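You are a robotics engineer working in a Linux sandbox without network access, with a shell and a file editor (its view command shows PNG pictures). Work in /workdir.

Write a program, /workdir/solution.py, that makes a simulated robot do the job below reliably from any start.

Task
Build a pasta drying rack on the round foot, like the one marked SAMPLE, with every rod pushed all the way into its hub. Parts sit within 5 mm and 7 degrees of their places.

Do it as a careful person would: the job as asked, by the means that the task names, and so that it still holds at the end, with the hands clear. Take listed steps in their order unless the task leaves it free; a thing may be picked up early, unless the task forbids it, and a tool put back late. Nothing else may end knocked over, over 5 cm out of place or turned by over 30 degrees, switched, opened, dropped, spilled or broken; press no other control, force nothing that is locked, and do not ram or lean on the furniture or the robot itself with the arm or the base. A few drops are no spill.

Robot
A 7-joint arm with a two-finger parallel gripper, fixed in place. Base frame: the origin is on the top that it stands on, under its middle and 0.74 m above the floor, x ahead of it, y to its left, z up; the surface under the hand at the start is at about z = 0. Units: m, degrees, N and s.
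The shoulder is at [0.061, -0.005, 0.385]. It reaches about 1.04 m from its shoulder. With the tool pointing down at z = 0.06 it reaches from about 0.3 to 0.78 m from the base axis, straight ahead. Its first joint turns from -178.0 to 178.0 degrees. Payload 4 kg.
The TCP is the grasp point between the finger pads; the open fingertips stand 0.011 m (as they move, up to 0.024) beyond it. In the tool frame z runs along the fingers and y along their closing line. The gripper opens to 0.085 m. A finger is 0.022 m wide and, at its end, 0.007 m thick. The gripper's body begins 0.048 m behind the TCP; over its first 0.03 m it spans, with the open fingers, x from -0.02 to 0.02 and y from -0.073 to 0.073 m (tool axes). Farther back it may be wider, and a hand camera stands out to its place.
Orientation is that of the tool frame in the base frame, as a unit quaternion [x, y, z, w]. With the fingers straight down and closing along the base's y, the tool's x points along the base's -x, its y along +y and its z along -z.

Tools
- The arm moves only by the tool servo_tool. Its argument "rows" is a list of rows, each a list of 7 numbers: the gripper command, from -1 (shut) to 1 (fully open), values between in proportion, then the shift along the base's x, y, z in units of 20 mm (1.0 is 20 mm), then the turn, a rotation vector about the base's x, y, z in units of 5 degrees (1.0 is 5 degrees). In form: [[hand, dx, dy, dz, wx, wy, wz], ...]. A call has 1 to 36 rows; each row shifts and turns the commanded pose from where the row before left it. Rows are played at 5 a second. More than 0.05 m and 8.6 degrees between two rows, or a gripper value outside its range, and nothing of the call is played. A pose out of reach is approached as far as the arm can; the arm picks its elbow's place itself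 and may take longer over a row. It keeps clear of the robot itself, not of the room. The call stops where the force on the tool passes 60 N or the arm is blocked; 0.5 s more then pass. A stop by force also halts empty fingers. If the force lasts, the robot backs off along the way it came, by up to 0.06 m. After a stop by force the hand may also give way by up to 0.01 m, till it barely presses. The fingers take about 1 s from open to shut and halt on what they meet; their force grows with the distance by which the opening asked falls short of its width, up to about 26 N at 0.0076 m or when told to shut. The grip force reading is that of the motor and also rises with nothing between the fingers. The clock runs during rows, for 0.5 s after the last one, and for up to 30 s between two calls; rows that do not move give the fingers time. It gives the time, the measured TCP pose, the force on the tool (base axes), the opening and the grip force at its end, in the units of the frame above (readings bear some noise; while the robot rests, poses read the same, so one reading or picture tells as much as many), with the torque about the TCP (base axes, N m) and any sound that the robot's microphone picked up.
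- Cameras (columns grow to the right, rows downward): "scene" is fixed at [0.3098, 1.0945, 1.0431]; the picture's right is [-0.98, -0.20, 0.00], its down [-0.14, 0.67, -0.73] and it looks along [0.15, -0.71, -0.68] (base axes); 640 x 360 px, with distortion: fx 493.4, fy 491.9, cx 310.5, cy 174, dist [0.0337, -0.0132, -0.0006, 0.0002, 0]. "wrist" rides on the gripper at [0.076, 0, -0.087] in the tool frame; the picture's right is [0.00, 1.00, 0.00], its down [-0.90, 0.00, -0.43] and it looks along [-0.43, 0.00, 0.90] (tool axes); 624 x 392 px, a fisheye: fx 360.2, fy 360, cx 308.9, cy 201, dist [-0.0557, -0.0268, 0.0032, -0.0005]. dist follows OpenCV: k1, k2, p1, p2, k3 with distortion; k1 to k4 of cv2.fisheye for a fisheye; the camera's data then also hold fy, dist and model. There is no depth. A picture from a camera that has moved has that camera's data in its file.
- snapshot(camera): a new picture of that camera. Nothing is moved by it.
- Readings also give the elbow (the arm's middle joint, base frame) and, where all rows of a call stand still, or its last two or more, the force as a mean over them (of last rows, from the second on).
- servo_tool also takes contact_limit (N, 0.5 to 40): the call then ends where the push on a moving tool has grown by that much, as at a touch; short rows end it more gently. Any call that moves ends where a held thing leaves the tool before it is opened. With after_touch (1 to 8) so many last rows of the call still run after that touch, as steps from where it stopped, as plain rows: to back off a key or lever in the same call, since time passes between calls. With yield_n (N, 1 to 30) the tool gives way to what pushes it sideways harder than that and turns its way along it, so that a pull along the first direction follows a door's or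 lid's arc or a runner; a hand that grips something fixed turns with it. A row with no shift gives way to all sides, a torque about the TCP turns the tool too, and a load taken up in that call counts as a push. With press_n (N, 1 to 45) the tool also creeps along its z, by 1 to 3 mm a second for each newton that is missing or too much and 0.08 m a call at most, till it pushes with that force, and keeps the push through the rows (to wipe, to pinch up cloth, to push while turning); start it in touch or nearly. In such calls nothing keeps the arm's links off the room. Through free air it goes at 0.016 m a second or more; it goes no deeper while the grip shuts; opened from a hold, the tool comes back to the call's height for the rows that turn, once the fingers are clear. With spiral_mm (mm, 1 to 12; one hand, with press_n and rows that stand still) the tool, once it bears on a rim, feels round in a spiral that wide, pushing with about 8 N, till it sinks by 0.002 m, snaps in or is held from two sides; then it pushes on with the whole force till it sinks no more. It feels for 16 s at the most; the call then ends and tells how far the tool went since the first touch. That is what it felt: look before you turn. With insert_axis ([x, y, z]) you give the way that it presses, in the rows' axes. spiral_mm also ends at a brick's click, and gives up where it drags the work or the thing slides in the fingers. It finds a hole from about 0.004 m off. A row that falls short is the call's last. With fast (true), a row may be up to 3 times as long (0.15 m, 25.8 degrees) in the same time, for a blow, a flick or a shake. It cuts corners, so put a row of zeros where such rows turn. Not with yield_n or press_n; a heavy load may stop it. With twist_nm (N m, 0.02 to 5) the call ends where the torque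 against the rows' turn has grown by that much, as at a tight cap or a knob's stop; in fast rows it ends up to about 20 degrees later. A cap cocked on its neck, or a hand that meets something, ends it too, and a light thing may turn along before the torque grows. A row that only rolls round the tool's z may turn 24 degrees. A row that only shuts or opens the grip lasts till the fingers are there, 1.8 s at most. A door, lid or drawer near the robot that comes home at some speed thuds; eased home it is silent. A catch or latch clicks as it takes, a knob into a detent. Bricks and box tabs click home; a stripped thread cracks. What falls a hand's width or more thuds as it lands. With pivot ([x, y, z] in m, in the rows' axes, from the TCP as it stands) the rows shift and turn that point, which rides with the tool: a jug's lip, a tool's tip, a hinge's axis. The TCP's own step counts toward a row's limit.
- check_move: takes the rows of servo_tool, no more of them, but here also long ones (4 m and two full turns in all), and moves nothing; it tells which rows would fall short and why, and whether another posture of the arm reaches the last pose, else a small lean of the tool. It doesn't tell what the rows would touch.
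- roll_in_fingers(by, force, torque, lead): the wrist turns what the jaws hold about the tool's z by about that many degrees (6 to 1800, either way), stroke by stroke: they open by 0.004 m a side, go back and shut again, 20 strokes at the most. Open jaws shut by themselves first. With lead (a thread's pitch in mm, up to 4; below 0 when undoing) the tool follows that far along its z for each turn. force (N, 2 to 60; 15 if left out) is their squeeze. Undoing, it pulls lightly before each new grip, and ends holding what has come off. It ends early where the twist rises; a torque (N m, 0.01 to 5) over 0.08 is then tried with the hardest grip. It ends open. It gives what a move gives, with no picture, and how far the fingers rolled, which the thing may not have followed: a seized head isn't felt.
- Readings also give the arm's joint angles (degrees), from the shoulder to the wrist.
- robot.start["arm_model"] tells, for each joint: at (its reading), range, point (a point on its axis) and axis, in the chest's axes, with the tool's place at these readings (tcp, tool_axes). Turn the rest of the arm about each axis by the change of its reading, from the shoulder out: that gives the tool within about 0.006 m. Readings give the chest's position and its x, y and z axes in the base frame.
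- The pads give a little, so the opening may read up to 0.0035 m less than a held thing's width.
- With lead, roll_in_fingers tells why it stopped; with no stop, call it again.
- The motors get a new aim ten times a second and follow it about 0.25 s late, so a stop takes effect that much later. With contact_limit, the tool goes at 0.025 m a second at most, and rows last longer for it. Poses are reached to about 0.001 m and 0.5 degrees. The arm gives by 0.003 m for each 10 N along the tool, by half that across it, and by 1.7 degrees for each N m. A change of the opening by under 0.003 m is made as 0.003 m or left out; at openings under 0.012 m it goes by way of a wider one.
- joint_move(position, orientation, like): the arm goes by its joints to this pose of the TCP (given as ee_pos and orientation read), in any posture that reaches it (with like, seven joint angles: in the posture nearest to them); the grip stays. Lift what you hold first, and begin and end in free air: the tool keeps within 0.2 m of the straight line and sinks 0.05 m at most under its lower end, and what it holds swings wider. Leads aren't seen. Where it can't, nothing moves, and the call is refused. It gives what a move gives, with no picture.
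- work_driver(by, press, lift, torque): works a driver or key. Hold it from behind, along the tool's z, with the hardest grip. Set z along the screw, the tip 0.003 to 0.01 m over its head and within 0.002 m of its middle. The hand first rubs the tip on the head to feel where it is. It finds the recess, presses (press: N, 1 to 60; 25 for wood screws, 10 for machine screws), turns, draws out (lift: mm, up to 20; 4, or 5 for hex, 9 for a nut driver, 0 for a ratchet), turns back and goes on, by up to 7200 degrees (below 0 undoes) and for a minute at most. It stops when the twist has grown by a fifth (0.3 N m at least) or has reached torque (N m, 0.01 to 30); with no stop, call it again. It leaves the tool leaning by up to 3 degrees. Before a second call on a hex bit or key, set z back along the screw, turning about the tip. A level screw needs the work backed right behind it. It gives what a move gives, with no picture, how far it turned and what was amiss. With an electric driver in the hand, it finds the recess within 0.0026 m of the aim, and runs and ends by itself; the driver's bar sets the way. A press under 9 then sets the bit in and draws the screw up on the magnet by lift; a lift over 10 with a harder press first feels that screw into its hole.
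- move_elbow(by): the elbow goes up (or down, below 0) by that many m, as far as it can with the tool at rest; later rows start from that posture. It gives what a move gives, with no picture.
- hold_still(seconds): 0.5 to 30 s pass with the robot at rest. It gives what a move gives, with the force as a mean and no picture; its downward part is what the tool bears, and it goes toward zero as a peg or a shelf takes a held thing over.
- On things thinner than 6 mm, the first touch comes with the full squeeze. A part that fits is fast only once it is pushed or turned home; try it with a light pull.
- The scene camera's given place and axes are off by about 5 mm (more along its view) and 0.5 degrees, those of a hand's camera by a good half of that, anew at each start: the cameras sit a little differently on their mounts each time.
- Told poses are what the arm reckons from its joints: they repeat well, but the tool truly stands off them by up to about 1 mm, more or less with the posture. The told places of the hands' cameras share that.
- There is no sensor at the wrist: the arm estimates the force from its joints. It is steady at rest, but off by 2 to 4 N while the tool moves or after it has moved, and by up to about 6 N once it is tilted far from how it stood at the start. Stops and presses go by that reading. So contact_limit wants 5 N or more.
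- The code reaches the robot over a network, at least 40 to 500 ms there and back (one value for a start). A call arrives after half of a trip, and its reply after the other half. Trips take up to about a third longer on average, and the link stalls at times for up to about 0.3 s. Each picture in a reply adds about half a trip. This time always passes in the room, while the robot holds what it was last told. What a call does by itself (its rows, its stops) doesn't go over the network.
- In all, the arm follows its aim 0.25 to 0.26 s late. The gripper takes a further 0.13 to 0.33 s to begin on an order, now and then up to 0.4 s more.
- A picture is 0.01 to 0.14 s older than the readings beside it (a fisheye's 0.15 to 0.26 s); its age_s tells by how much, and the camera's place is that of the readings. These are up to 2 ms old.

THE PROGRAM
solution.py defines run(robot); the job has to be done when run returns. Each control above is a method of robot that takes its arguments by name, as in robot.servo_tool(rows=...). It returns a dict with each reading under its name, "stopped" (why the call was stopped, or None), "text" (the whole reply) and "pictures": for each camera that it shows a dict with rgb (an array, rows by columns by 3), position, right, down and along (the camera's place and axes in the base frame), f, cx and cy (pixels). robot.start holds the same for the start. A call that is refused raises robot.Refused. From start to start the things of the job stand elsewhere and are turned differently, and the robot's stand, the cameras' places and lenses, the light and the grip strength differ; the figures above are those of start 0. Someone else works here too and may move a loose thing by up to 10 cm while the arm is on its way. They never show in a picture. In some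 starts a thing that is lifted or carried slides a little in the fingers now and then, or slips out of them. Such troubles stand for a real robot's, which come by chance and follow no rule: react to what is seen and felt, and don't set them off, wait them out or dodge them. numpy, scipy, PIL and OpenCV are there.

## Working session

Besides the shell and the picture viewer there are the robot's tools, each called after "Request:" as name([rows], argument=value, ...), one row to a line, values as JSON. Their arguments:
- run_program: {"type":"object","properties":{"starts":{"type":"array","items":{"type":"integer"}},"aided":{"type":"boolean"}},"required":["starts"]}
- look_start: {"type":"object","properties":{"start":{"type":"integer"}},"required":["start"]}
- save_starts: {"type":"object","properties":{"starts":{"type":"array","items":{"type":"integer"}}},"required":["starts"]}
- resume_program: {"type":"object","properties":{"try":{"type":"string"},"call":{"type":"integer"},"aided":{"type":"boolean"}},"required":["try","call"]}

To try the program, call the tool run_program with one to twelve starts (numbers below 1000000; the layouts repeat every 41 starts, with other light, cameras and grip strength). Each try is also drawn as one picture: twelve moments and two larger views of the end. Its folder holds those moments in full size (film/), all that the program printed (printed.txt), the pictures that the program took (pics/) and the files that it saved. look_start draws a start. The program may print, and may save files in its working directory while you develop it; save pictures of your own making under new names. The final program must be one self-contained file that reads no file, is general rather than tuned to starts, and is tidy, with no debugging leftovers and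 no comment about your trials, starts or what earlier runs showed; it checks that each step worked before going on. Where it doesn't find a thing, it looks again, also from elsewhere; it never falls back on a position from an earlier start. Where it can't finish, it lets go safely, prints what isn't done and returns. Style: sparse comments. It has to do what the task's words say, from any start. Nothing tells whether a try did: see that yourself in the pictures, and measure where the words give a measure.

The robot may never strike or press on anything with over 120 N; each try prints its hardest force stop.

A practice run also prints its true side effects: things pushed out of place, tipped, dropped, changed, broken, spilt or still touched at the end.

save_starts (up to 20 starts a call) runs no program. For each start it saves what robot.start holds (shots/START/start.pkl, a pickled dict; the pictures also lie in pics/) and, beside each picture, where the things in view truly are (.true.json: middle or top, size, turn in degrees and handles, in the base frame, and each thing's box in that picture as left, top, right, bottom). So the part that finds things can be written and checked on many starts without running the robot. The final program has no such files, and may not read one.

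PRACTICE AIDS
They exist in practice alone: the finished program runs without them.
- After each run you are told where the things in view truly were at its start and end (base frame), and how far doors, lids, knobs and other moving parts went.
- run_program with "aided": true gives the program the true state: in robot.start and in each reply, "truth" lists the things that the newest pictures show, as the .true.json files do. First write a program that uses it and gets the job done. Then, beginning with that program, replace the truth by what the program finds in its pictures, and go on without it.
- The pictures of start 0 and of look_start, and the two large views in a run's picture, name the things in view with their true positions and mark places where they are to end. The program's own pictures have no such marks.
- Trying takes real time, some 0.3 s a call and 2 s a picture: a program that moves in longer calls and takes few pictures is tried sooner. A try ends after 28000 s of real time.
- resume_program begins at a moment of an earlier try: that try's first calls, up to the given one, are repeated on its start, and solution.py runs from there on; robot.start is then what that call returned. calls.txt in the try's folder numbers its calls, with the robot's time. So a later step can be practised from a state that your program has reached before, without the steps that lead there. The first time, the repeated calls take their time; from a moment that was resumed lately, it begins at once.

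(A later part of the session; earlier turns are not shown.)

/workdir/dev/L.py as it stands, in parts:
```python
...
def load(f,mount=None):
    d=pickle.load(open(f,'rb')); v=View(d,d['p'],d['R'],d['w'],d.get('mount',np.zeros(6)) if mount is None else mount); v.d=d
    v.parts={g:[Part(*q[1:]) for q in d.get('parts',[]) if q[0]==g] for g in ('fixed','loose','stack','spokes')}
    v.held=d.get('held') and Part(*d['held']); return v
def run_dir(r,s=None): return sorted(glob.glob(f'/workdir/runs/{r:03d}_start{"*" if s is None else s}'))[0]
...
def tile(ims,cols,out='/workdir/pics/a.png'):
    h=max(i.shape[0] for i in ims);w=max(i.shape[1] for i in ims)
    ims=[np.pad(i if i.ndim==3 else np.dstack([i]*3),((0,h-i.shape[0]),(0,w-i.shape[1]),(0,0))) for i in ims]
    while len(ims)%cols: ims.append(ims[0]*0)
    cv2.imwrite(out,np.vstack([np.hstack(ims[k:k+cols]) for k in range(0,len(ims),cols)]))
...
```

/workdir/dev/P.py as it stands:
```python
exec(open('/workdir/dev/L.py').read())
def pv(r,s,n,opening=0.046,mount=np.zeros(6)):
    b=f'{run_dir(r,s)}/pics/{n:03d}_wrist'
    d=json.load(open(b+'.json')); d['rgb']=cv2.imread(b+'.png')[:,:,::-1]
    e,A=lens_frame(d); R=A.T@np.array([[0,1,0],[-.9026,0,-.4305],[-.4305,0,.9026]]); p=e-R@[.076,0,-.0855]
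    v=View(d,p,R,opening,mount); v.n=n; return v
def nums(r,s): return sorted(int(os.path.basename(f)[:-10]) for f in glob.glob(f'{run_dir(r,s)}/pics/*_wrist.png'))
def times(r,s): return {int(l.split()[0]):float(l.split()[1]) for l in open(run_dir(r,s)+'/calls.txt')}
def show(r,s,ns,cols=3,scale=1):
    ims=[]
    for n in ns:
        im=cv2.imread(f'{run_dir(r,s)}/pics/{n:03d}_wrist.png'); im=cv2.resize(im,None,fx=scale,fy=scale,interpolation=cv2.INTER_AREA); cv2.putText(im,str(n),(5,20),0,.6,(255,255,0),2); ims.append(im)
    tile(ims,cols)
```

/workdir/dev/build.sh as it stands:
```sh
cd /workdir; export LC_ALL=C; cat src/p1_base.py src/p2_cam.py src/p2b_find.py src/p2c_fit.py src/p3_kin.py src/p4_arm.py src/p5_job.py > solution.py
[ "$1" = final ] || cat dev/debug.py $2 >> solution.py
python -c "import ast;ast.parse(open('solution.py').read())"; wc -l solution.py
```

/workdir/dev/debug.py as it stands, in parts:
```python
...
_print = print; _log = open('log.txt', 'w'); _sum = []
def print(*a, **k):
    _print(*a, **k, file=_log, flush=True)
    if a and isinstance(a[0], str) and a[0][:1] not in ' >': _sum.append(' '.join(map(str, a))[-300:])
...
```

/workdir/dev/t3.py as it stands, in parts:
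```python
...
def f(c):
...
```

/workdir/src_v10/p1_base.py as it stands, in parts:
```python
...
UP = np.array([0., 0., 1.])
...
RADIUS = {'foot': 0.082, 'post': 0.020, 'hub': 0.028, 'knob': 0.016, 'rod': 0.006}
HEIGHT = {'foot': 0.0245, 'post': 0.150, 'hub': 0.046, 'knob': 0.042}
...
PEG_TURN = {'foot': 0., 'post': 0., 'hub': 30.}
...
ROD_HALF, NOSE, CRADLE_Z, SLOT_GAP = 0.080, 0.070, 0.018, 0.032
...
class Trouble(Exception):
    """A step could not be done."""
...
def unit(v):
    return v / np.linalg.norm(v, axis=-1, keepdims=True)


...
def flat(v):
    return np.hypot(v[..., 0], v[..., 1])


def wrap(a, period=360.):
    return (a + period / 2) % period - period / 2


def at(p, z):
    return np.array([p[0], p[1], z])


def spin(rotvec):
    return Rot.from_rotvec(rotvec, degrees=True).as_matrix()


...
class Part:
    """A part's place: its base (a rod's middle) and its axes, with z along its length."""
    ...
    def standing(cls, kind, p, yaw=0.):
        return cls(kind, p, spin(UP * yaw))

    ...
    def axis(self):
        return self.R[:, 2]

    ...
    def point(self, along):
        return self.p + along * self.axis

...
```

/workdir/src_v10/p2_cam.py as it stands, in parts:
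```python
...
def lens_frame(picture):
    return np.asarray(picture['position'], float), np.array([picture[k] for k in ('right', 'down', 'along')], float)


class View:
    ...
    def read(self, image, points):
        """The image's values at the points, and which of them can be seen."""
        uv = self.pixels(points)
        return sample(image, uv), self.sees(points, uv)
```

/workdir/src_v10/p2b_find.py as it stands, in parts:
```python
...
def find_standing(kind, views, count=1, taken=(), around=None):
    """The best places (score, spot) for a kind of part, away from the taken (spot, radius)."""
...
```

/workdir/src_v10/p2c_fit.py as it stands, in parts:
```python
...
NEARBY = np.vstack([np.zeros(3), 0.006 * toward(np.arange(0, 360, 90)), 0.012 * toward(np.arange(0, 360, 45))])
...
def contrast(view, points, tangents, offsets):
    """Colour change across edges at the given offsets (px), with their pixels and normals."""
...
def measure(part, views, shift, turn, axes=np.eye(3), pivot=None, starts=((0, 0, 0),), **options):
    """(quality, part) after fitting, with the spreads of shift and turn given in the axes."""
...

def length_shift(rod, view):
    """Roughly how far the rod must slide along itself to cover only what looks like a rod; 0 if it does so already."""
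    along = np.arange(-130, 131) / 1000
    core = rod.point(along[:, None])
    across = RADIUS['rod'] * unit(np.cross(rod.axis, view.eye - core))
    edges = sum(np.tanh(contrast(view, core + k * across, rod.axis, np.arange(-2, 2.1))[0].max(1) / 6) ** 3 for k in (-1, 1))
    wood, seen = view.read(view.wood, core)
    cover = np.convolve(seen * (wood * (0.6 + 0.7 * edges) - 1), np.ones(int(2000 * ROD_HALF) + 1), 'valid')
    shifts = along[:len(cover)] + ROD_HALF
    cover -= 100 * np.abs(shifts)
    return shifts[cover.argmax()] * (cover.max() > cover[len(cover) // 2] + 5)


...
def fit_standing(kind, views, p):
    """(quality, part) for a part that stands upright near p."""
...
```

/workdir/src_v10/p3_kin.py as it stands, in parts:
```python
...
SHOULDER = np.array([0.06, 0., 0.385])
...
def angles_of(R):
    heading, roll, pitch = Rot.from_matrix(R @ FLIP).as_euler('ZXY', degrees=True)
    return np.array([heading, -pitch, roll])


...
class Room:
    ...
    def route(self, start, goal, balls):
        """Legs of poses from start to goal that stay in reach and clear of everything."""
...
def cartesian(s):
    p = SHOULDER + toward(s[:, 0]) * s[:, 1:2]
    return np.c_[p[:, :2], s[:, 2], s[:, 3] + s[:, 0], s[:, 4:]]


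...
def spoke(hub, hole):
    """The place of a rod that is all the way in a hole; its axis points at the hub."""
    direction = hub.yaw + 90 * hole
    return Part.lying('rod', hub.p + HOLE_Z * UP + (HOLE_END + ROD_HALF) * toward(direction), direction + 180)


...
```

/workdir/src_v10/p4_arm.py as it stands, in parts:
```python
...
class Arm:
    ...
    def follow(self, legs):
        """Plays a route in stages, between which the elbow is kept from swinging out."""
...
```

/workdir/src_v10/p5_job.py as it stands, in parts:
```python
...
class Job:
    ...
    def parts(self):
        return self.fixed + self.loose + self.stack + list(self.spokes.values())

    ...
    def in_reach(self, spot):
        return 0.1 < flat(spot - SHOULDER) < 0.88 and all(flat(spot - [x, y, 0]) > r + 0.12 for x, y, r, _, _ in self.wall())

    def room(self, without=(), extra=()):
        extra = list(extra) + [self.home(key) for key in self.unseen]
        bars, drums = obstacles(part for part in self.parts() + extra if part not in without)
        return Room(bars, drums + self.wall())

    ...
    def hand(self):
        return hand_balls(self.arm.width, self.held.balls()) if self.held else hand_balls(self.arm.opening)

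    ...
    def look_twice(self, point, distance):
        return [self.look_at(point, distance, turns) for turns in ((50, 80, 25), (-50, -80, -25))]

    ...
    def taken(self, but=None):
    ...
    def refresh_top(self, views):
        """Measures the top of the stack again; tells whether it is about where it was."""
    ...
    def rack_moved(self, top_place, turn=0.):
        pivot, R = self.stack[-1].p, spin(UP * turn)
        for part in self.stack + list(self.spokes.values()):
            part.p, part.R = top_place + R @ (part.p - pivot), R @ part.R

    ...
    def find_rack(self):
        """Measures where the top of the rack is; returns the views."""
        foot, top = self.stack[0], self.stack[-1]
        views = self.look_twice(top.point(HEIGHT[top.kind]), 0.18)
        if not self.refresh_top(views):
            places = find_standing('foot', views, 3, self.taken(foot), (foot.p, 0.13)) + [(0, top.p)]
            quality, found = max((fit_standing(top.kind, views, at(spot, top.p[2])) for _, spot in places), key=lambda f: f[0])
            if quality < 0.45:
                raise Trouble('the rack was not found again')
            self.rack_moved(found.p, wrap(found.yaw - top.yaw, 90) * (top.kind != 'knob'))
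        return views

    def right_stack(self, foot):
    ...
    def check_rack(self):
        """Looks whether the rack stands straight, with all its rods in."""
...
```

View /workdir/runs/065_start141/film.png

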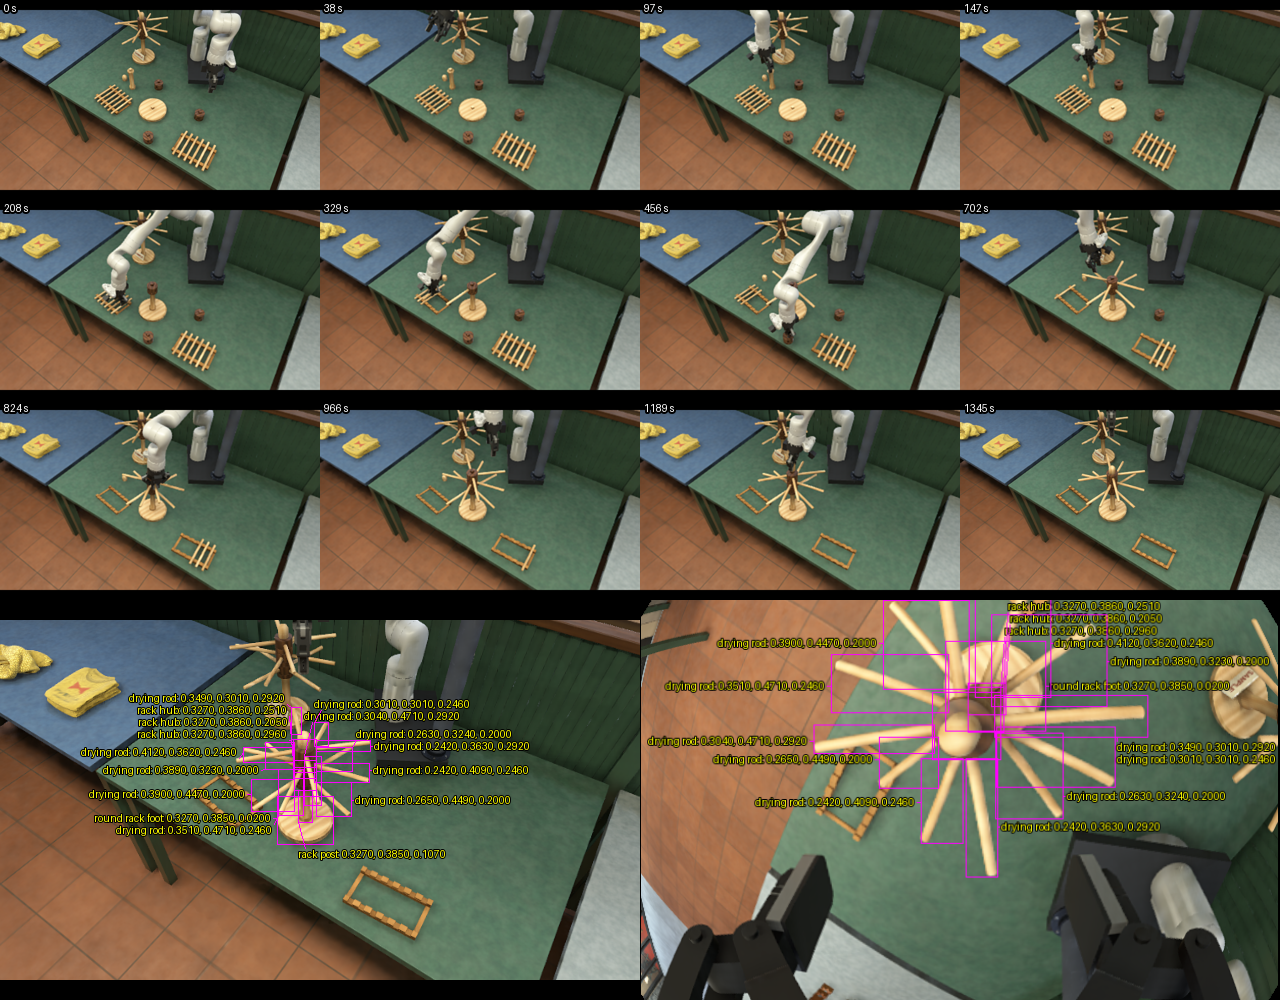

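```bash
cd /workdir && grep -l "ran into" runs/*/printed.txt; grep -l "did not get where" runs/*/printed.txt; cat dev/debug.py; cat dev/restore.py; grep -h -i "stopped\|STOP" runs/0[3-6]*/printed.txt | sed 's/[-0-9.]\+/N/g' | sort | uniq -c | sort -rn | head -20
```

```text
runs/057_start66/printed.txt
runs/058_start73/printed.txt
runs/065_start141/printed.txt
runs/024_start3/printed.txt
runs/028_start18/printed.txt
runs/032_start1/printed.txt
runs/032_start13/printed.txt
runs/032_start2/printed.txt
runs/032_start9/printed.txt
runs/051_start50/printed.txt
runs/058_start73/printed.txt


import pickle, time, traceback
np.set_printoptions(precision=4, suppress=True, linewidth=200)
_n = [0]; _J = [None]
_print = print; _log = open('log.txt', 'w'); _sum = []
def print(*a, **k):
    _print(*a, **k, file=_log, flush=True)
    if a and isinstance(a[0], str) and a[0][:1] not in ' >': _sum.append(' '.join(map(str, a))[-300:])
def _fmt(a):
    if isinstance(a, Part): return f'{a.kind}{(a.p*1e3).round(1)}y{(bearing(a.axis) if a.kind=="rod" else a.yaw):.1f}' + (f' ax{a.axis.round(3)}' if abs(a.axis[1]) < 1e-2 and abs(a.axis[2]) < 0.99999 and abs(a.axis[0])>1e-4 else '')
    if isinstance(a, (float, np.floating)): return f'{a:.4f}'
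    if isinstance(a, (list, tuple)): return '[' + ','.join(_fmt(x) for x in a[:3]) + ']'
    if isinstance(a, View): return f'v{getattr(a, "n", "")}'
    if callable(a): return 'f'
    return str(a)
def _wrap(cls, name, pre=False, extra=None):
    f = getattr(cls, name)
    def g(self, *a, **k):
        if pre: print(f'> {name}', *map(_fmt, a), f't={self.arm.reading["time_s"]:.0f}')
        r = f(self, *a, **k)
        if not pre or extra: print(f'  {name}', *map(_fmt, a), '->', _fmt(r), extra(self) if extra else '')
        return r
    setattr(cls, name, g)
def _look(self, f=Job.look):
    v = f(self); v.n = _n[0]; _n[0] += 1; _J[0] = self
    d = dict(v.lens); d.update(p=v.p, R=v.R, w=v.opening, mount=self.mount, q=self.arm.reading['joint angles'], truth=_T[0],
        parts=[(g, q.kind, q.p.copy(), q.R.copy()) for g in ('fixed', 'loose', 'stack', 'spokes') for q in (getattr(self, g) if g != 'spokes' else self.spokes.values())], keys=list(self.spokes), cradled=[q.cradled for q in self.loose], span=self.span, slots=[(q.p, q.R) for q in self.slots], middle=self.middle, call=_T[1], held=self.held and (self.held.kind, self.held.p.copy(), self.held.R.copy()))
    pickle.dump(d, open(f'v{v.n}.pkl', 'wb')); return v
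Job.look = _look
_T = [None, 0]
_quiet = [0]
def _hush(name):
    f = globals()[name]
    def g(*a, **k):
        _quiet[0] += 1
        try: r = f(*a, **k)
        finally: _quiet[0] -= 1
        print(f'    {name}', *map(_fmt, a), '->', _fmt(r), (r[1].axis.round(2), ((r[1].p - a[0].p) @ a[0].axis * -1e3).round(1) if name == 'fit_spoke' else '') if r[1] else '')
        return r
    globals()[name] = g
_hush('fit_spoke'); _hush('fit_fallen')
def _measure(part, views, *a, f=measure, **k):
    q, p = f(part, views, *a, **k)
    if not k.get('peg') and not _quiet[0]: print(f'      m {_fmt(views)} q{q:.2f} {_fmt(p)} d{((p.p-part.p)*1e3).round(1)}' + (' tilt %.1f' % np.degrees(np.arccos(np.clip(p.axis @ part.axis, -1, 1)))))
    return q, p
measure = _measure
def _play(self, poses, rest=0, f=Arm.play, **o):
    r = f(self, poses, rest, **o)
    if not r or o: print('    play', r, str(self.reading['stopped'])[:50], 'miss', ((self.p - poses[-1][:3]) * 1e3).round(1), 'pose', poses[-1][3:].round(1), 'F', self.reading['force'], '' if r else self.reading['joint angles'])
    return r
Arm.play = _play
for _m in ('survey', 'take_stock', 'place_foot', 'clear_site', 'add_part', 'add_rod', 'shift', 'seek', 'recover', 'check_rack', 'identify', 'press_down', 'on_rack', 'straighten', 'align', 'push_in', 'draw_out', 'put_away'):
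    if hasattr(Job, _m): _wrap(Job, _m, True)
_wrap(Job, 'tip_gap')
_wrap(Job, 'pick', False, lambda s: f'w={s.arm.width} pose={s.arm.pose.round(3)} q={s.arm.reading["joint angles"]} {_fmt(s.held)}')
_wrap(Job, 'feel', False, lambda s: f'{_fmt(s.held)} lp={level_pitch(s.held):.1f}')
_wrap(Job, 'let_go', False, lambda s: f'pose={s.arm.pose.round(3)} q={s.arm.reading["joint angles"]}')
class _Spy:
    def __init__(s, r): s.r = r
    def __getattr__(s, n):
        a = getattr(s.r, n)
        if n not in ('snapshot', 'servo_tool', 'move_elbow', 'joint_move'): return a
        def g(**k):
            o = a(**k); _T[1] += 1
            if n == 'move_elbow': print('    elbow', round(k['by'], 3), _J[0] and _J[0].arm.reading['joint angles'][:3], o['joint angles'][:3], o['stopped'])
            if n == 'snapshot': _T[0] = o.get('truth')
            return o
        return g
def run(robot, f=run):
    try: f(_Spy(robot))
    except Exception: print(traceback.format_exc()[-900:])
    print('END', _J[0].arm.reading['time_s'], 'pics', _n[0]); _print(' | '.join(_sum).replace('Setback: ', '').replace(' out of the fingers', '')[-900:])

def restore(robot, f):
    import os
    robot.start['pictures'].update(robot.snapshot(camera='wrist')['pictures']); j = Job(robot); d = pickle.load(open(f, 'rb')); j.mount = d['mount']; _J[0] = j
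    P = {g: [Part(*q[1:]) for q in d['parts'] if q[0] == g] for g in ('fixed', 'loose', 'stack', 'spokes')}
    j.fixed, j.loose, j.stack = P['fixed'], P['loose'], P['stack']
    j.spokes = dict(zip(d.get('keys', [(l, h) for l in (2, 3, 4) for h in (0, 2, 1, 3)]), P['spokes']))
    for q, c in zip(j.loose, d.get('cradled', [q.kind == 'rod' for q in j.loose])): q.cradled = c
    j.held = d['held'] and Part(*d['held']); j.middle = d.get('middle', azimuth((j.stack or j.of_kind('foot'))[0].p))
    j.slots = [Part('rod', *s, cradled=True) for s in d.get('slots', [])]
    j.span = d.get('span', j.arm.width)
    for i in range(7):
        e = pickle.load(open(os.path.dirname(f) + f'/v{i}.pkl', 'rb')); j.maps.append(View(e, e['p'], e['R'], e['w'], j.mount))
    return j
```

```bash
cd /workdir && awk '$1>340 && $1<372' runs/065_start141/calls.txt | tr '\n' ';'; python - <<'E'
exec(open('/workdir/dev/P.py').read())
r,s=65,141
sn=[int(l.split()[0]) for l in open(run_dir(r,s)+'/calls.txt') if 'snapshot' in l]
ns=nums(r,s)[1:]
print(len(sn),len(ns)); print([(a,b) for a,b in zip(sn,ns) if 380<b<405])
E
```

```text
341 723.4 s servo_tool;342 724.3 s snapshot;343 728.6 s servo_tool;344 729.5 s snapshot;345 730.7 s servo_tool;346 734.6 s servo_tool;347 735.4 s snapshot;348 739.7 s servo_tool;349 740.5 s snapshot;350 745.3 s servo_tool;351 748.7 s servo_tool;352 749.6 s snapshot;353 751.7 s servo_tool;354 754.3 s servo_tool;355 756.0 s servo_tool;356 757.4 s servo_tool;357 759.3 s servo_tool;358 760.1 s snapshot;359 764.7 s servo_tool;360 768.3 s servo_tool;361 769.2 s snapshot;362 771.1 s servo_tool;363 772.7 s servo_tool;364 776.6 s servo_tool;365 778.0 s servo_tool;366 779.7 s servo_tool;367 781.2 s servo_tool;368 783.1 s servo_tool;369 783.9 s snapshot;370 787.5 s servo_tool;371 791.0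 s servo_tool;151 151
[(333, 381), (335, 383), (337, 385), (340, 388), (342, 390), (344, 392), (347, 395), (349, 398), (352, 401)]
```

```bash
cd /workdir && cat > dev/x.py <<'E'

def run(robot):
    robot.start['pictures'].update(robot.snapshot(camera='wrist')['pictures'])
    j = Job(robot); _J[0] = j; j.middle = 59
    j.arm.opening = 0.085
    _print(j.arm.pose, j.arm.reading['joint angles'], j.arm.reading['force'])
    if robot.start['time_s'] < 10:
        goal = cartesian(np.array([[88, 0.35 + 0.005 * 23, 0.47, 0, 23, 0]]))[0]
    else:
        goal = np.array([0.057, 0.429, 0.40, 102, -7, 0])
    for k in range(2):
        r = j.arm.follow(j.room().route(j.arm.pose, goal, j.hand()))
        _print(r, j.arm.reading['text'])
        if r: break
E
bash dev/build.sh dbg dev/x.py
```

```text
2111 solution.py
```

Request:
resume_program(try="065_start141", call=1)

```text
start 141: the program ran to its end; ended at 8 s after 3 calls; force stops 0; side effects: none; picture: runs/066_start141/film.png
truly, at the start (base frame, m): round rack foot middle [0.327, 0.385, 0.02], turned 42.0 degrees; rack post middle [0.468, 0.208, 0.083], turned 134.0 degrees; rack hub middle [0.059, 0.417, 0.031], turned -108.0 degrees; drying rod middle [0.63, 0.269, 0.018], turned 139.0 degrees; drying rod middle [0.607, 0.289, 0.018], turned 139.0 degrees; drying rod middle [0.583, 0.31, 0.018], turned 139.0 degrees; drying rod middle [0.559, 0.331, 0.018], turned 139.0 degrees; rack hub middle [0.301, 0.195, 0.031], turned -115.0 degrees; drying rod middle [0.535, 0.352, 0.018], turned 139.0 degrees; drying rod middle [0.511, 0.373, 0.018], turned 139.0 degrees; drying rod middle [0.169, 0.597, 0.018], turned 152.0 degrees; drying rod middle [0.141, 0.612, 0.018], turned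 152.0 degrees; rack hub middle [0.337, 0.581, 0.031], turned -177.0 degrees; drying rod middle [0.113, 0.627, 0.018], turned 152.0 degrees; drying rod middle [0.084, 0.642, 0.018], turned 152.0 degrees; drying rod middle [0.056, 0.657, 0.018], turned 152.0 degrees
truly, at the end (base frame, m): round rack foot middle [0.327, 0.385, 0.02], turned 42.0 degrees; rack post middle [0.468, 0.208, 0.083], turned 134.0 degrees; rack hub middle [0.059, 0.417, 0.031], turned -108.0 degrees; drying rod middle [0.63, 0.269, 0.018], turned 139.0 degrees; drying rod middle [0.607, 0.289, 0.018], turned 139.0 degrees; drying rod middle [0.583, 0.31, 0.018], turned 139.0 degrees; drying rod middle [0.559, 0.331, 0.018], turned 139.0 degrees; rack hub middle [0.301, 0.195, 0.031], turned -115.0 degrees; drying rod middle [0.535, 0.352, 0.018], turned 139.0 degrees; drying rod middle [0.511, 0.373, 0.018], turned 139.0 degrees; drying rod middle [0.169, 0.597, 0.018], turned 152.0 degrees; drying rod middle [0.141, 0.612, 0.018], turned 152.0 degrees; rack hub middle [0.337, 0.581, 0.031], turned -177.0 degrees; drying rod middle [0.113, 0.627, 0.018], turned 152.0 degrees; drying rod middle [0.084, 0.642, 0.018], turned 152.0 degrees; drying rod middle [0.056, 0.657, 0.018], turned 152.0 degrees
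[  0.057    0.4561   0.46   179.8854   0.0001  -0.1146] [79.5, 20.6, -16.5, 72.0, 5.7, 88.0, 84.8] [-0.8, -0.1, -1.3]
False time_s: 6.8
ee_pos: [0.0742, 0.4645, 0.4696]
orientation: [0.672, 0.716, 0.128, -0.139]
force: [-0.3, -1.6, -0.5]
ft_torque: [0.31, -0.04, 0.08]
grip_width: 0.0851
finger_force: 0.1
joint angles: [56.5, 7.4, -33.8, 92.3, 2.7, 59.8, 3.4]
elbow: [0.093, 0.0389, 0.803]
joints allow a turn about the tool's z of: [180.0, -230.0]
chest position: [-0.0001, 0.0, 0.3848]
chest axes: [[1.0, 0.0, 0.0], [0.0, 1.0, 0.0], [0.0, 0.0, 1.0]]
stops so far: 1
stopped in row 14: the arm was blocked (arm near the robot's body); the commanded pose is now the measured one
False time_s: 7.9
ee_pos: [0.0745, 0.4647, 0.4695]
orientation: [0.674, 0.714, 0.128, -0.139]
force: [-0.8, -1.9, -1.5]
ft_torque: [0.29, -0.15, -0.06]
grip_width: 0.0851
finger_force: 0.1
joint angles: [56.6, 7.5, -33.8, 92.2, 2.8, 59.8, 3.0]
elbow: [0.0939, 0.0389, 0.8021]
joints allow a turn about the tool's z of: [170.0, -230.0]
chest position: [-0.0001, 0.0, 0.3848]
chest axes: [[1.0, 0.0, 0.0], [0.0, 1.0, 0.0], [0.0, 0.0, 1.0]]
stops so far: 2
stopped in row 2: the arm was blocked (arm near the robot's body); the commanded pose is now the measured one
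```

Request:
resume_program(try="065_start141", call=343)

```text
start 141: the program ran to its end; ended at 733 s after 3 calls; force stops 0; side effects: none; picture: runs/067_start141/film.png
truly, at the start (base frame, m): round rack foot middle [0.327, 0.385, 0.02], turned 42.0 degrees; rack post middle [0.468, 0.208, 0.083], turned 134.0 degrees; rack hub middle [0.059, 0.417, 0.031], turned -108.0 degrees; drying rod middle [0.63, 0.269, 0.018], turned 139.0 degrees; drying rod middle [0.607, 0.289, 0.018], turned 139.0 degrees; drying rod middle [0.583, 0.31, 0.018], turned 139.0 degrees; drying rod middle [0.559, 0.331, 0.018], turned 139.0 degrees; rack hub middle [0.301, 0.195, 0.031], turned -115.0 degrees; drying rod middle [0.535, 0.352, 0.018], turned 139.0 degrees; drying rod middle [0.511, 0.373, 0.018], turned 139.0 degrees; drying rod middle [0.169, 0.597, 0.018], turned 152.0 degrees; drying rod middle [0.141, 0.612, 0.018], turned 152.0 degrees; rack hub middle [0.337, 0.581, 0.031], turned -177.0 degrees; drying rod middle [0.113, 0.627, 0.018], turned 152.0 degrees; drying rod middle [0.084, 0.642, 0.018], turned 152.0 degrees; drying rod middle [0.056, 0.657, 0.018], turned 152.0 degrees
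truly, at the end (base frame, m): round rack foot middle [0.327, 0.385, 0.02], turned 44.0 degrees; rack post middle [0.327, 0.385, 0.107], turned 134.0 degrees; rack hub middle [0.059, 0.417, 0.031], turned -108.0 degrees; drying rod middle [0.631, 0.269, 0.018], turned 139.0 degrees; drying rod middle [0.242, 0.41, 0.247], turned 75.0 degrees; drying rod middle [0.351, 0.471, 0.246], turned -15.0 degrees; drying rod middle [0.265, 0.449, 0.201], turned 45.0 degrees; rack hub middle [0.327, 0.385, 0.205], turned -46.0 degrees; drying rod middle [0.261, 0.326, 0.2], turned 132.0 degrees; drying rod middle [0.39, 0.446, 0.2], turned -44.0 degrees; drying rod middle [0.386, 0.32, 0.2], turned -139.0 degrees; drying rod middle [0.302, 0.301, 0.247], turned 164.0 degrees; rack hub middle [0.327, 0.386, 0.251], turned -105.0 degrees; drying rod middle [0.411, 0.362, 0.247], turned -106.0 degrees; drying rod middle [0.085, 0.642, 0.018], turned 152.0 degrees; drying rod middle [0.057, 0.657, 0.018], turned 152.0 degrees
[ 0.2367  0.3906  0.4137 25.2936 -0.2236  0.0502] [78.4, 16.9, 17.9, 85.5, -5.3, 78.6, -34.9] [0.3, -0.2, 0.2]
False time_s: 731.4
ee_pos: [0.1562, 0.4178, 0.4088]
orientation: [0.862, 0.507, -0.024, 0.015]
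force: [0.0, 0.0, 0.0]
ft_torque: [-0.17, 0.05, -0.17]
grip_width: 0.0851
finger_force: 0.0
joint angles: [79.3, 19.1, 4.4, 82.8, -2.2, 81.4, -13.9]
elbow: [0.091, 0.1351, 0.7819]
joints allow a turn about the tool's z of: [0.0, -240.0]
chest position: [-0.0001, 0.0, 0.3848]
chest axes: [[1.0, 0.0, 0.0], [0.0, 1.0, 0.0], [0.0, 0.0, 1.0]]
stops so far: 3
stopped in row 8: the arm was blocked (arm near the robot's body); the commanded pose is now the measured one
False time_s: 732.7
ee_pos: [0.1493, 0.4188, 0.4088]
orientation: [0.85, 0.526, -0.026, 0.017]
force: [-0.7, 0.0, -0.8]
ft_torque: [-0.2, -0.12, -0.02]
grip_width: 0.0851
finger_force: 0.1
joint angles: [79.7, 19.2, 3.4, 82.6, -1.8, 81.7, -12.5]
elbow: [0.0901, 0.136, 0.782]
joints allow a turn about the tool's z of: [0.0, -240.0]
chest position: [-0.0001, 0.0, 0.3848]
chest axes: [[1.0, 0.0, 0.0], [0.0, 1.0, 0.0], [0.0, 0.0, 1.0]]
stops so far: 4
stopped in row 3: the arm was blocked (arm near the robot's body); the commanded pose is now the measured one
```

```bash
cd /workdir && ls -d runs/*start18 runs/*start59 runs/*start100 runs/*start141; python - <<'E'
exec(open('/workdir/dev/P.py').read())
ims=[]
for d in [sorted(glob.glob(f'runs/*_start{s}'))[0] for s in (18,59,100,141)]:
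    im=cv2.imread(d+'/pics/000_scene.png'); c=json.load(open(d+'/pics/000_scene.json'))
    e,A=lens_frame(c)
    for z in np.arange(0.1,1.0,0.05):
        q=(np.array([-0.052,0.182,z])-e)@A.T
        cv2.circle(im,(int(c['f']*q[0]/q[2]+c['cx']),int(c['fy']*q[1]/q[2]+c['cy'])),2,(0,0,255),-1)
    cv2.putText(im,d,(5,20),0,.6,(255,255,0),2); ims.append(im)
tile(ims,2)
E
cat runs/*start18/printed.txt runs/*start59/printed.txt runs/*start100/printed.txt | tail -8; grep -h "robot's body" runs/*/log.txt | cut -c1-220 | tail -20; grep -c "robot's body" runs/*/log.txt | grep -v ":0"
```

```text
runs/016_start18
runs/024_start18
runs/025_start18
runs/026_start18
runs/028_start18
runs/029_start18
runs/031_start18
runs/052_start59
runs/060_start100
runs/065_start141
runs/066_start141
runs/067_start141
mean 0.6 amp 1.4 dip 0 in 18.9 0.1 0.2 0.2 -1.6
mean 0.4 amp 1.4 dip 2 in 13.3 0.3 0.2 0.2 -1.8
mean 0.3 amp 1.8 dip 1 in 13.4 0.2 0.2 0.3 -1.9
mean 0.3 amp 1.0 dip 1 in 13.9 0.2 0.3 0.3 -2.1
mean -0.2 amp 1 dip 1 in 13.1 8.5 0.2 0.2 -2.4
The rack is built. | END 990.3 pics 126
Setback: the rod slipped out of the fingers.
The rack is built.[ WARN:0@0.237] global loadsave.cpp:275 findDecoder imread_('runs/016_start18/pics/000_scene.png'): can't open/read file: check file path/integrity
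Traceback (most recent call last):
  File "<stdin>", line 4, in <module>
FileNotFoundError: [Errno 2] No such file or directory: 'runs/016_start18/pics/000_scene.json'
```

View /workdir/pics/a.png

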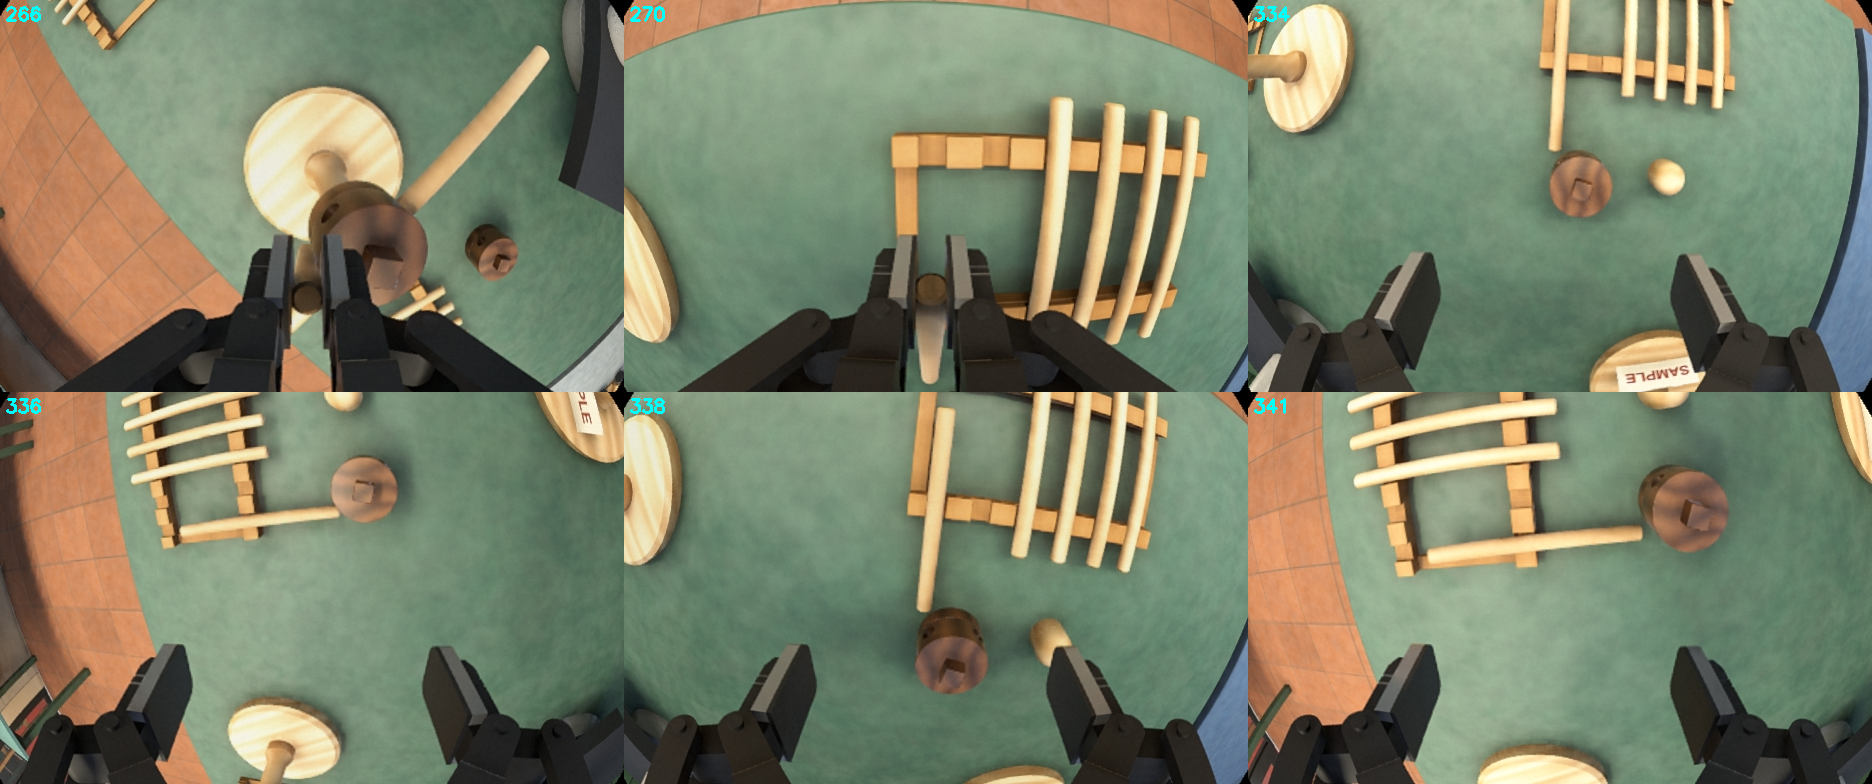

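```bash
cd /workdir && python - <<'E'
exec(open('/workdir/dev/P.py').read())
r,s=65,121
sn=[int(l.split()[0]) for l in open(run_dir(r,s)+'/calls.txt') if 'snapshot' in l]
T=times(r,s)
ns=nums(r,s)[1:]
sel=[]
for c,n in zip(sn,ns):
    if 215<n<300:
        v=pv(r,s,n); print(n,c,T[c],v.p.round(3),angles_of(v.R).round(0)); sel.append(n)
show(r,s,[n for n in sel if 228<n<290][:12],4,0.75)
E
awk '$1>212 && $1<232' runs/065_start121/calls.txt | tr '\n' ';'; ls runs/065_start121/film
```

```text
218 183 351.6 [0.478 0.247 0.219] [-166.    0.   10.]
220 185 357.2 [0.463 0.244 0.219] [-166.   -1.   10.]
225 190 363.8 [0.464 0.256 0.286] [-166.    2.   10.]
230 194 374.0 [0.286 0.436 0.102] [48.  0. 10.]
236 200 384.0 [0.28  0.442 0.108] [49.  0. 10.]
238 202 388.6 [0.353 0.214 0.277] [14.  0. -0.]
243 206 397.0 [0.321 0.205 0.219] [14.  0. -0.]
245 208 402.4 [0.335 0.209 0.22 ] [14. -1. -0.]
250 213 409.2 [0.331 0.207 0.288] [14.  2. -0.]
254 216 417.0 [0.648 0.143 0.103] [ 54.   7. -10.]
260 222 427.5 [0.657 0.143 0.109] [ 53.   7. -10.]
266 227 439.4 [0.389 0.271 0.277] [-76.   7.  -0.]
267 228 440.4 [0.389 0.271 0.277] [-76.   7.  -0.]
270 231 449.2 [0.639 0.16  0.095] [53.  7. -0.]
279 239 463.9 [0.4   0.224 0.4  ] [83. -0. -0.]
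282 242 469.6 [0.369 0.234 0.397] [-16.  10.   0.]
286 246 477.5 [0.451 0.271 0.355] [ 82. -10.  -0.]
288 248 482.3 [0.447 0.244 0.358] [-18.   0.  -0.]
291 250 487.6 [0.448 0.244 0.408] [82. -0. -0.]
293 252 492.4 [0.447 0.244 0.407] [-18.  -0.   0.]
296 255 499.7 [0.291 0.325 0.357] [104.   0.  -0.]
298 257 504.5 [0.292 0.325 0.357] [ 5. -0.  0.]
213 409.2 s snapshot;214 413.3 s servo_tool;215 416.2 s servo_tool;216 417.0 s snapshot;217 419.3 s servo_tool;218 421.6 s servo_tool;219 423.2 s servo_tool;220 424.5 s servo_tool;221 426.8 s servo_tool;222 427.5 s snapshot;223 431.4 s servo_tool;224 433.2 s move_elbow;225 437.2 s servo_tool;226 438.7 s move_elbow;227 439.4 s snapshot;228 440.4 s snapshot;229 444.5 s servo_tool;230 448.4 s servo_tool;231 449.2 s snapshot;00_0s.png
01_66s.png
02_121s.png
03_189s.png
04_297s.png
05_461s.png
06_749s.png
07_933s.png
08_1152s.png
09_1417s.png
10_1743s.png
11_2038s.png
```

View /workdir/pics/a.png

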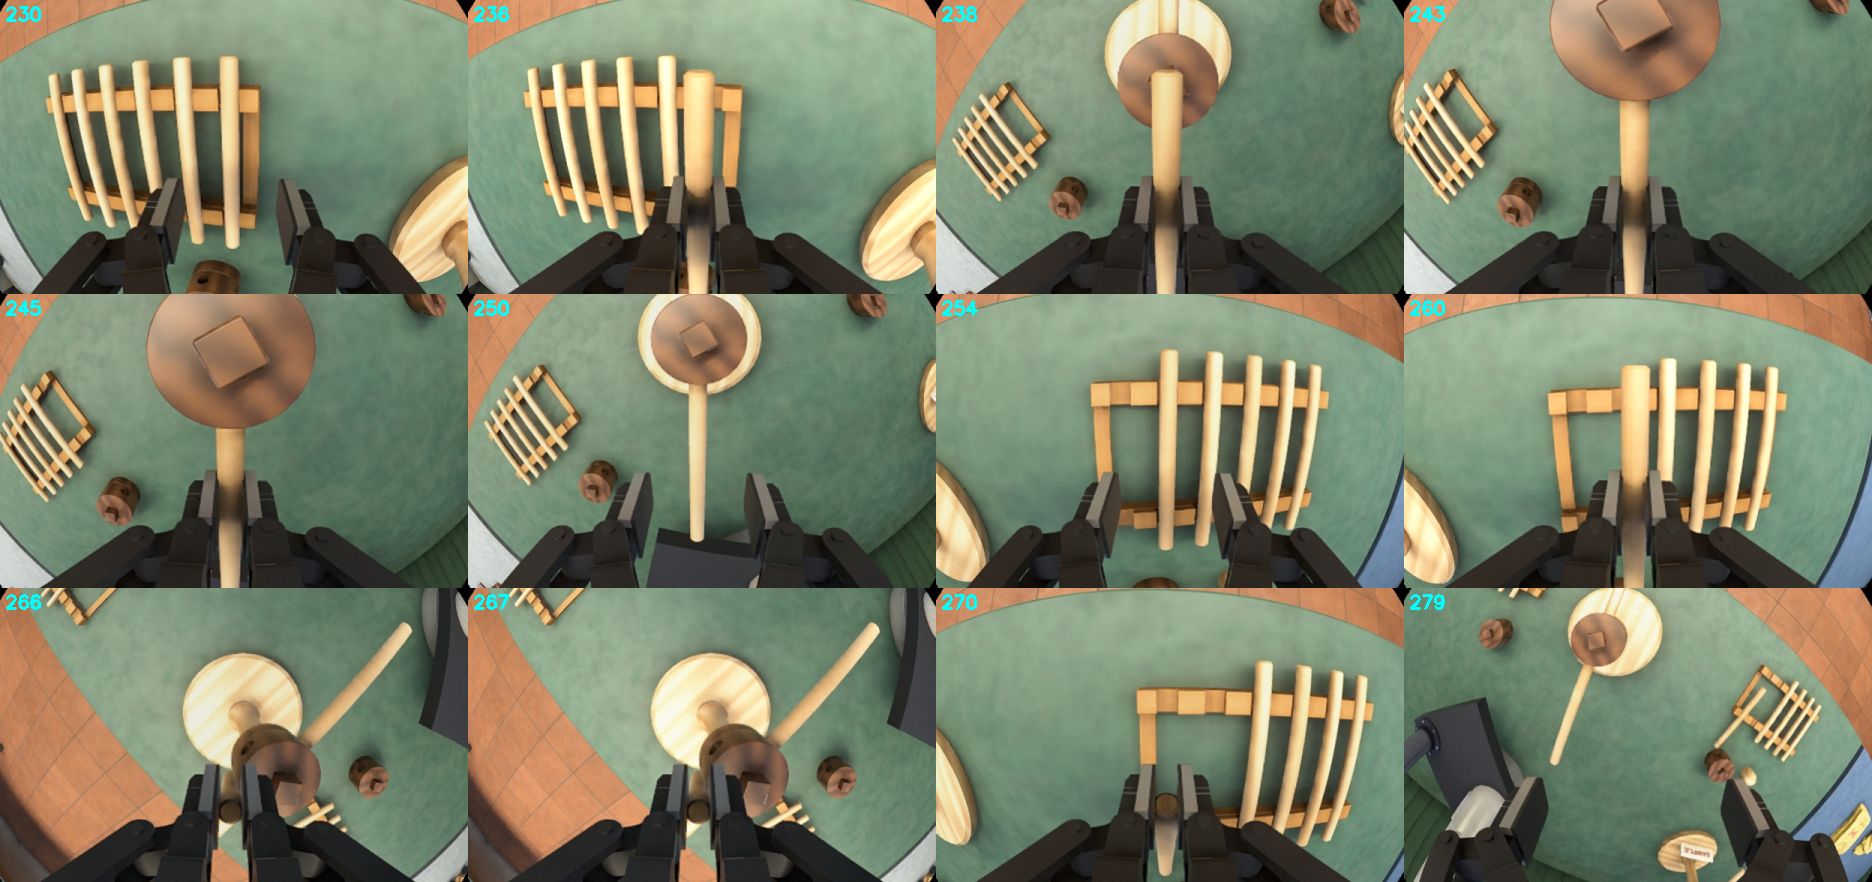

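```bash
cd /workdir && cp -r src src_v11 && python - <<'E'
import re
def sub(f,a,b):
    s=open(f).read(); assert s.count(a)==1,(f,a,s.count(a)); open(f,'w').write(s.replace(a,b))
F,J,A='src/p2c_fit.py','src/p5_job.py','src/p4_arm.py'
sub(J,"flat(spot - SHOULDER) < 0.88","flat(spot - SHOULDER) < 1.02")
sub(F,'''def length_shift(rod, view):
    """Roughly how far the rod must slide along itself to cover only what looks like a rod; 0 if it does so already."""
    along = np.arange(-130, 131) / 1000
    core = rod.point(along[:, None])
    across = RADIUS['rod'] * unit(np.cross(rod.axis, view.eye - core))
    edges = sum(np.tanh(contrast(view, core + k * across, rod.axis, np.arange(-2, 2.1))[0].max(1) / 6) ** 3 for k in (-1, 1))
    wood, seen = view.read(view.wood, core)
    cover = np.convolve(seen * (wood * (0.6 + 0.7 * edges) - 1), np.ones(int(2000 * ROD_HALF) + 1), 'valid')
''','''def rod_likeness(view, core, axis):
    """From -1 to 1, how much each of the points looks like the middle of a rod that runs along the axis."""
    across = RADIUS['rod'] * unit(np.cross(axis, view.eye - core))
    edges = sum(np.tanh(contrast(view, core + k * across, axis, np.arange(-2, 2.1))[0].max(1) / 6) ** 3 for k in (-1, 1))
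    wood, seen = view.read(view.wood, core)
    return seen * (wood * (0.6 + 0.7 * edges) - 1)


def star_turn(rods, pivot, views):
    """Roughly how far the rods must turn about the pivot to fit the views; 0 if they do so already."""
    turns = np.arange(-180., 180.)
    R, scores = spin(turns[:, None] * UP), -np.abs(turns) / 2000
    for rod in rods:
        core = pivot + (rod.point(np.linspace(-0.075, 0.02, 12)[:, None]) - pivot) @ R.transpose(0, 2, 1)
        axes = np.repeat(R @ rod.axis, 12, 0)
        score = np.mean([rod_likeness(view, core.reshape(-1, 3), axes).reshape(-1, 12) for view in views], (0, 2))
        scores += ndimage.gaussian_filter1d(ndimage.maximum_filter1d(score, 7, mode='wrap'), 2, mode='wrap') / len(rods)
    return turns[scores.argmax()] * (scores.max() > max(scores[180] + 0.35, 0.2))


def length_shift(rod, view):
    """Roughly how far the rod must slide along itself to cover only what looks like a rod; 0 if it does so already."""
    along = np.arange(-130, 131) / 1000
    cover = np.convolve(rod_likeness(view, rod.point(along[:, None]), rod.axis), np.ones(int(2000 * ROD_HALF) + 1), 'valid')
''')
sub(J,'''        """Measures where the top of the rack is; returns the views."""
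        foot, top = self.stack[0], self.stack[-1]
        views = self.look_twice(top.point(HEIGHT[top.kind]), 0.18)
        if not self.refresh_top(views):
            places = find_standing('foot', views, 3, self.taken(foot), (foot.p, 0.13)) + [(0, top.p)]
            quality, found = max((fit_standing(top.kind, views, at(spot, top.p[2])) for _, spot in places), key=lambda f: f[0])
            if quality < 0.45:
                raise Trouble('the rack was not found again')
            self.rack_moved(found.p, wrap(found.yaw - top.yaw, 90) * (top.kind != 'knob'))
        return views
''','''        """Measures where the top of the rack is and how the rack is turned; returns the views."""
        foot, top, rods = self.stack[0], self.stack[-1], self.spokes.values()
        views = self.look_twice(top.point(HEIGHT[top.kind]), 0.18)
        if self.refresh_top(views) and not star_turn(rods, top.p, views):
            return views
        places = find_standing('foot', views, 3, self.taken(foot), (foot.p, 0.13)) + [(0, top.p)]
        quality, found = max((fit_standing(top.kind, views, at(spot, top.p[2])) for _, spot in places), key=lambda f: f[0])
        if quality < 0.45:
            raise Trouble('the rack was not found again')
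        self.rack_moved(found.p)
        views = self.look_twice(top.point(HEIGHT[top.kind]), 0.18)
        self.refresh_top(views)
        self.rack_moved(top.p, star_turn(rods, top.p, views))
        if top.kind in PEG_TURN:
            self.rack_moved(top.p, wrap(fit_standing(top.kind, views, top.p)[1].yaw - top.yaw, 90))
        return views
''')
E
for d in runs/0[3-6]*; do [ -f $d/v50.pkl ] && echo -n "$(basename $d) "; done; echo; df -h /workdir | tail -1; nproc
```

```text
032_start1 032_start13 032_start2 032_start37 032_start5 032_start9 037_start11 037_start12 037_start15 037_start4 037_start7 037_start8 038_start16 038_start17 038_start19 038_start20 038_start21 038_start22 038_start23 038_start24 047_start20 047_start24 047_start25 047_start26 047_start27 047_start28 047_start29 047_start31 048_start17 048_start24 048_start32 048_start33 048_start35 048_start36 048_start4 048_start71 051_start41 051_start42 051_start43 051_start44 051_start46 051_start47 051_start51 051_start54 051_start55 052_start45 052_start48 052_start49 052_start50 052_start59 052_start75 052_start76 052_start78 052_start79 052_start80 055_start17 055_start2 055_start23 055_start31 055_start36 055_start9 056_start12 056_start23 056_start27 056_start31 056_start34 056_start5 057_start52 057_start53 057_start56 057_start57 057_start58 057_start60 057_start61 057_start62 057_start63 057_start64 057_start65 057_start66 058_start67 058_start68 058_start69 058_start70 058_start72 058_start73 058_start74 058_start77 058_start82 058_start83 058_start84 058_start85 062_start12 062_start19 062_start26 062_start3 062_start32 062_start37 064_start109 064_start16 064_start20 064_start38 
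/dev/vda        252G   18G   64G  22% /
2
```

```bash
cd /workdir && sed -i 's/flat(spot - SHOULDER) < 1.02 and all/flat(spot - SHOULDER) < 0.98 and all/' src/p5_job.py && cat > dev/star.py <<'E'
exec(open('/workdir/dev/P.py').read())
import re
rng=np.random.default_rng(0); n=0; bad0=[]; errs=[]; t0=time.time()
for d in sorted(glob.glob('/workdir/runs/05[1278]_start*')):
    if not os.path.exists(d+'/v50.pkl'): continue
    for a,b in re.findall(r'> check_rack.*\n(?:    elbow.*\n)*\s+m \[v(\d+),v(\d+)\]',open(d+'/log.txt').read()):
        vs=[load(f'{d}/v{k}.pkl') for k in (a,b)]; rods=vs[0].parts['spokes']; top=vs[0].parts['stack'][-1]
        if not rods: continue
        q,f=measure(top,vs,[0.005,0.005,0],[0,0,0],starts=NEARBY)
        rods=[Part('rod',r.p+f.p-top.p,r.R) for r in rods]; n+=1
        t=star_turn(rods,f.p,vs)
        if t: bad0.append((d[-12:],a,t,len(rods)))
        ang=rng.uniform(-180,180); R=spin(-ang*UP)
        t=star_turn([Part('rod',f.p+R@(r.p-f.p),R@r.R) for r in rods],f.p,vs)
        per={0:90,2:180}.get(len(rods)%4,360)
        errs.append(wrap(t-ang,per))
        if abs(errs[-1])>4: print(d[-12:],a,len(rods),round(wrap(ang,per)),t,round(errs[-1],1))
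print(n,bad0,np.percentile(np.abs(errs),[50,90,95]),time.time()-t0)
E
python dev/star.py; python - <<'E'
exec(open('/workdir/dev/P.py').read())
vs=[pv(65,121,n,0.085) for n in (279,282)]
q,h=fit_standing('hub',vs,np.array([.369,.285,.1745])); print(q,h.p,h.yaw)
hub=Part.standing('hub',h.p,14)
print(star_turn([spoke(hub,0),spoke(hub,2)],hub.p,vs))
E
```

```text
/052_start78 183 12 5 0.0 -4.6
/057_start58 201 12 -4 -0.0 4.0
/057_start65 105 7 -178 -0.0 177.7
/058_start70 153 12 -4 -0.0 4.0
/058_start73 148 11 178 0.0 -177.8
/058_start83 149 11 91 0.0 -91.2
300 [] [0.397  1.3233 2.6938] 84.12379789352417
0.6063829787234043 [0.3706 0.2844 0.1745] 63.46084215672881
46.0
```

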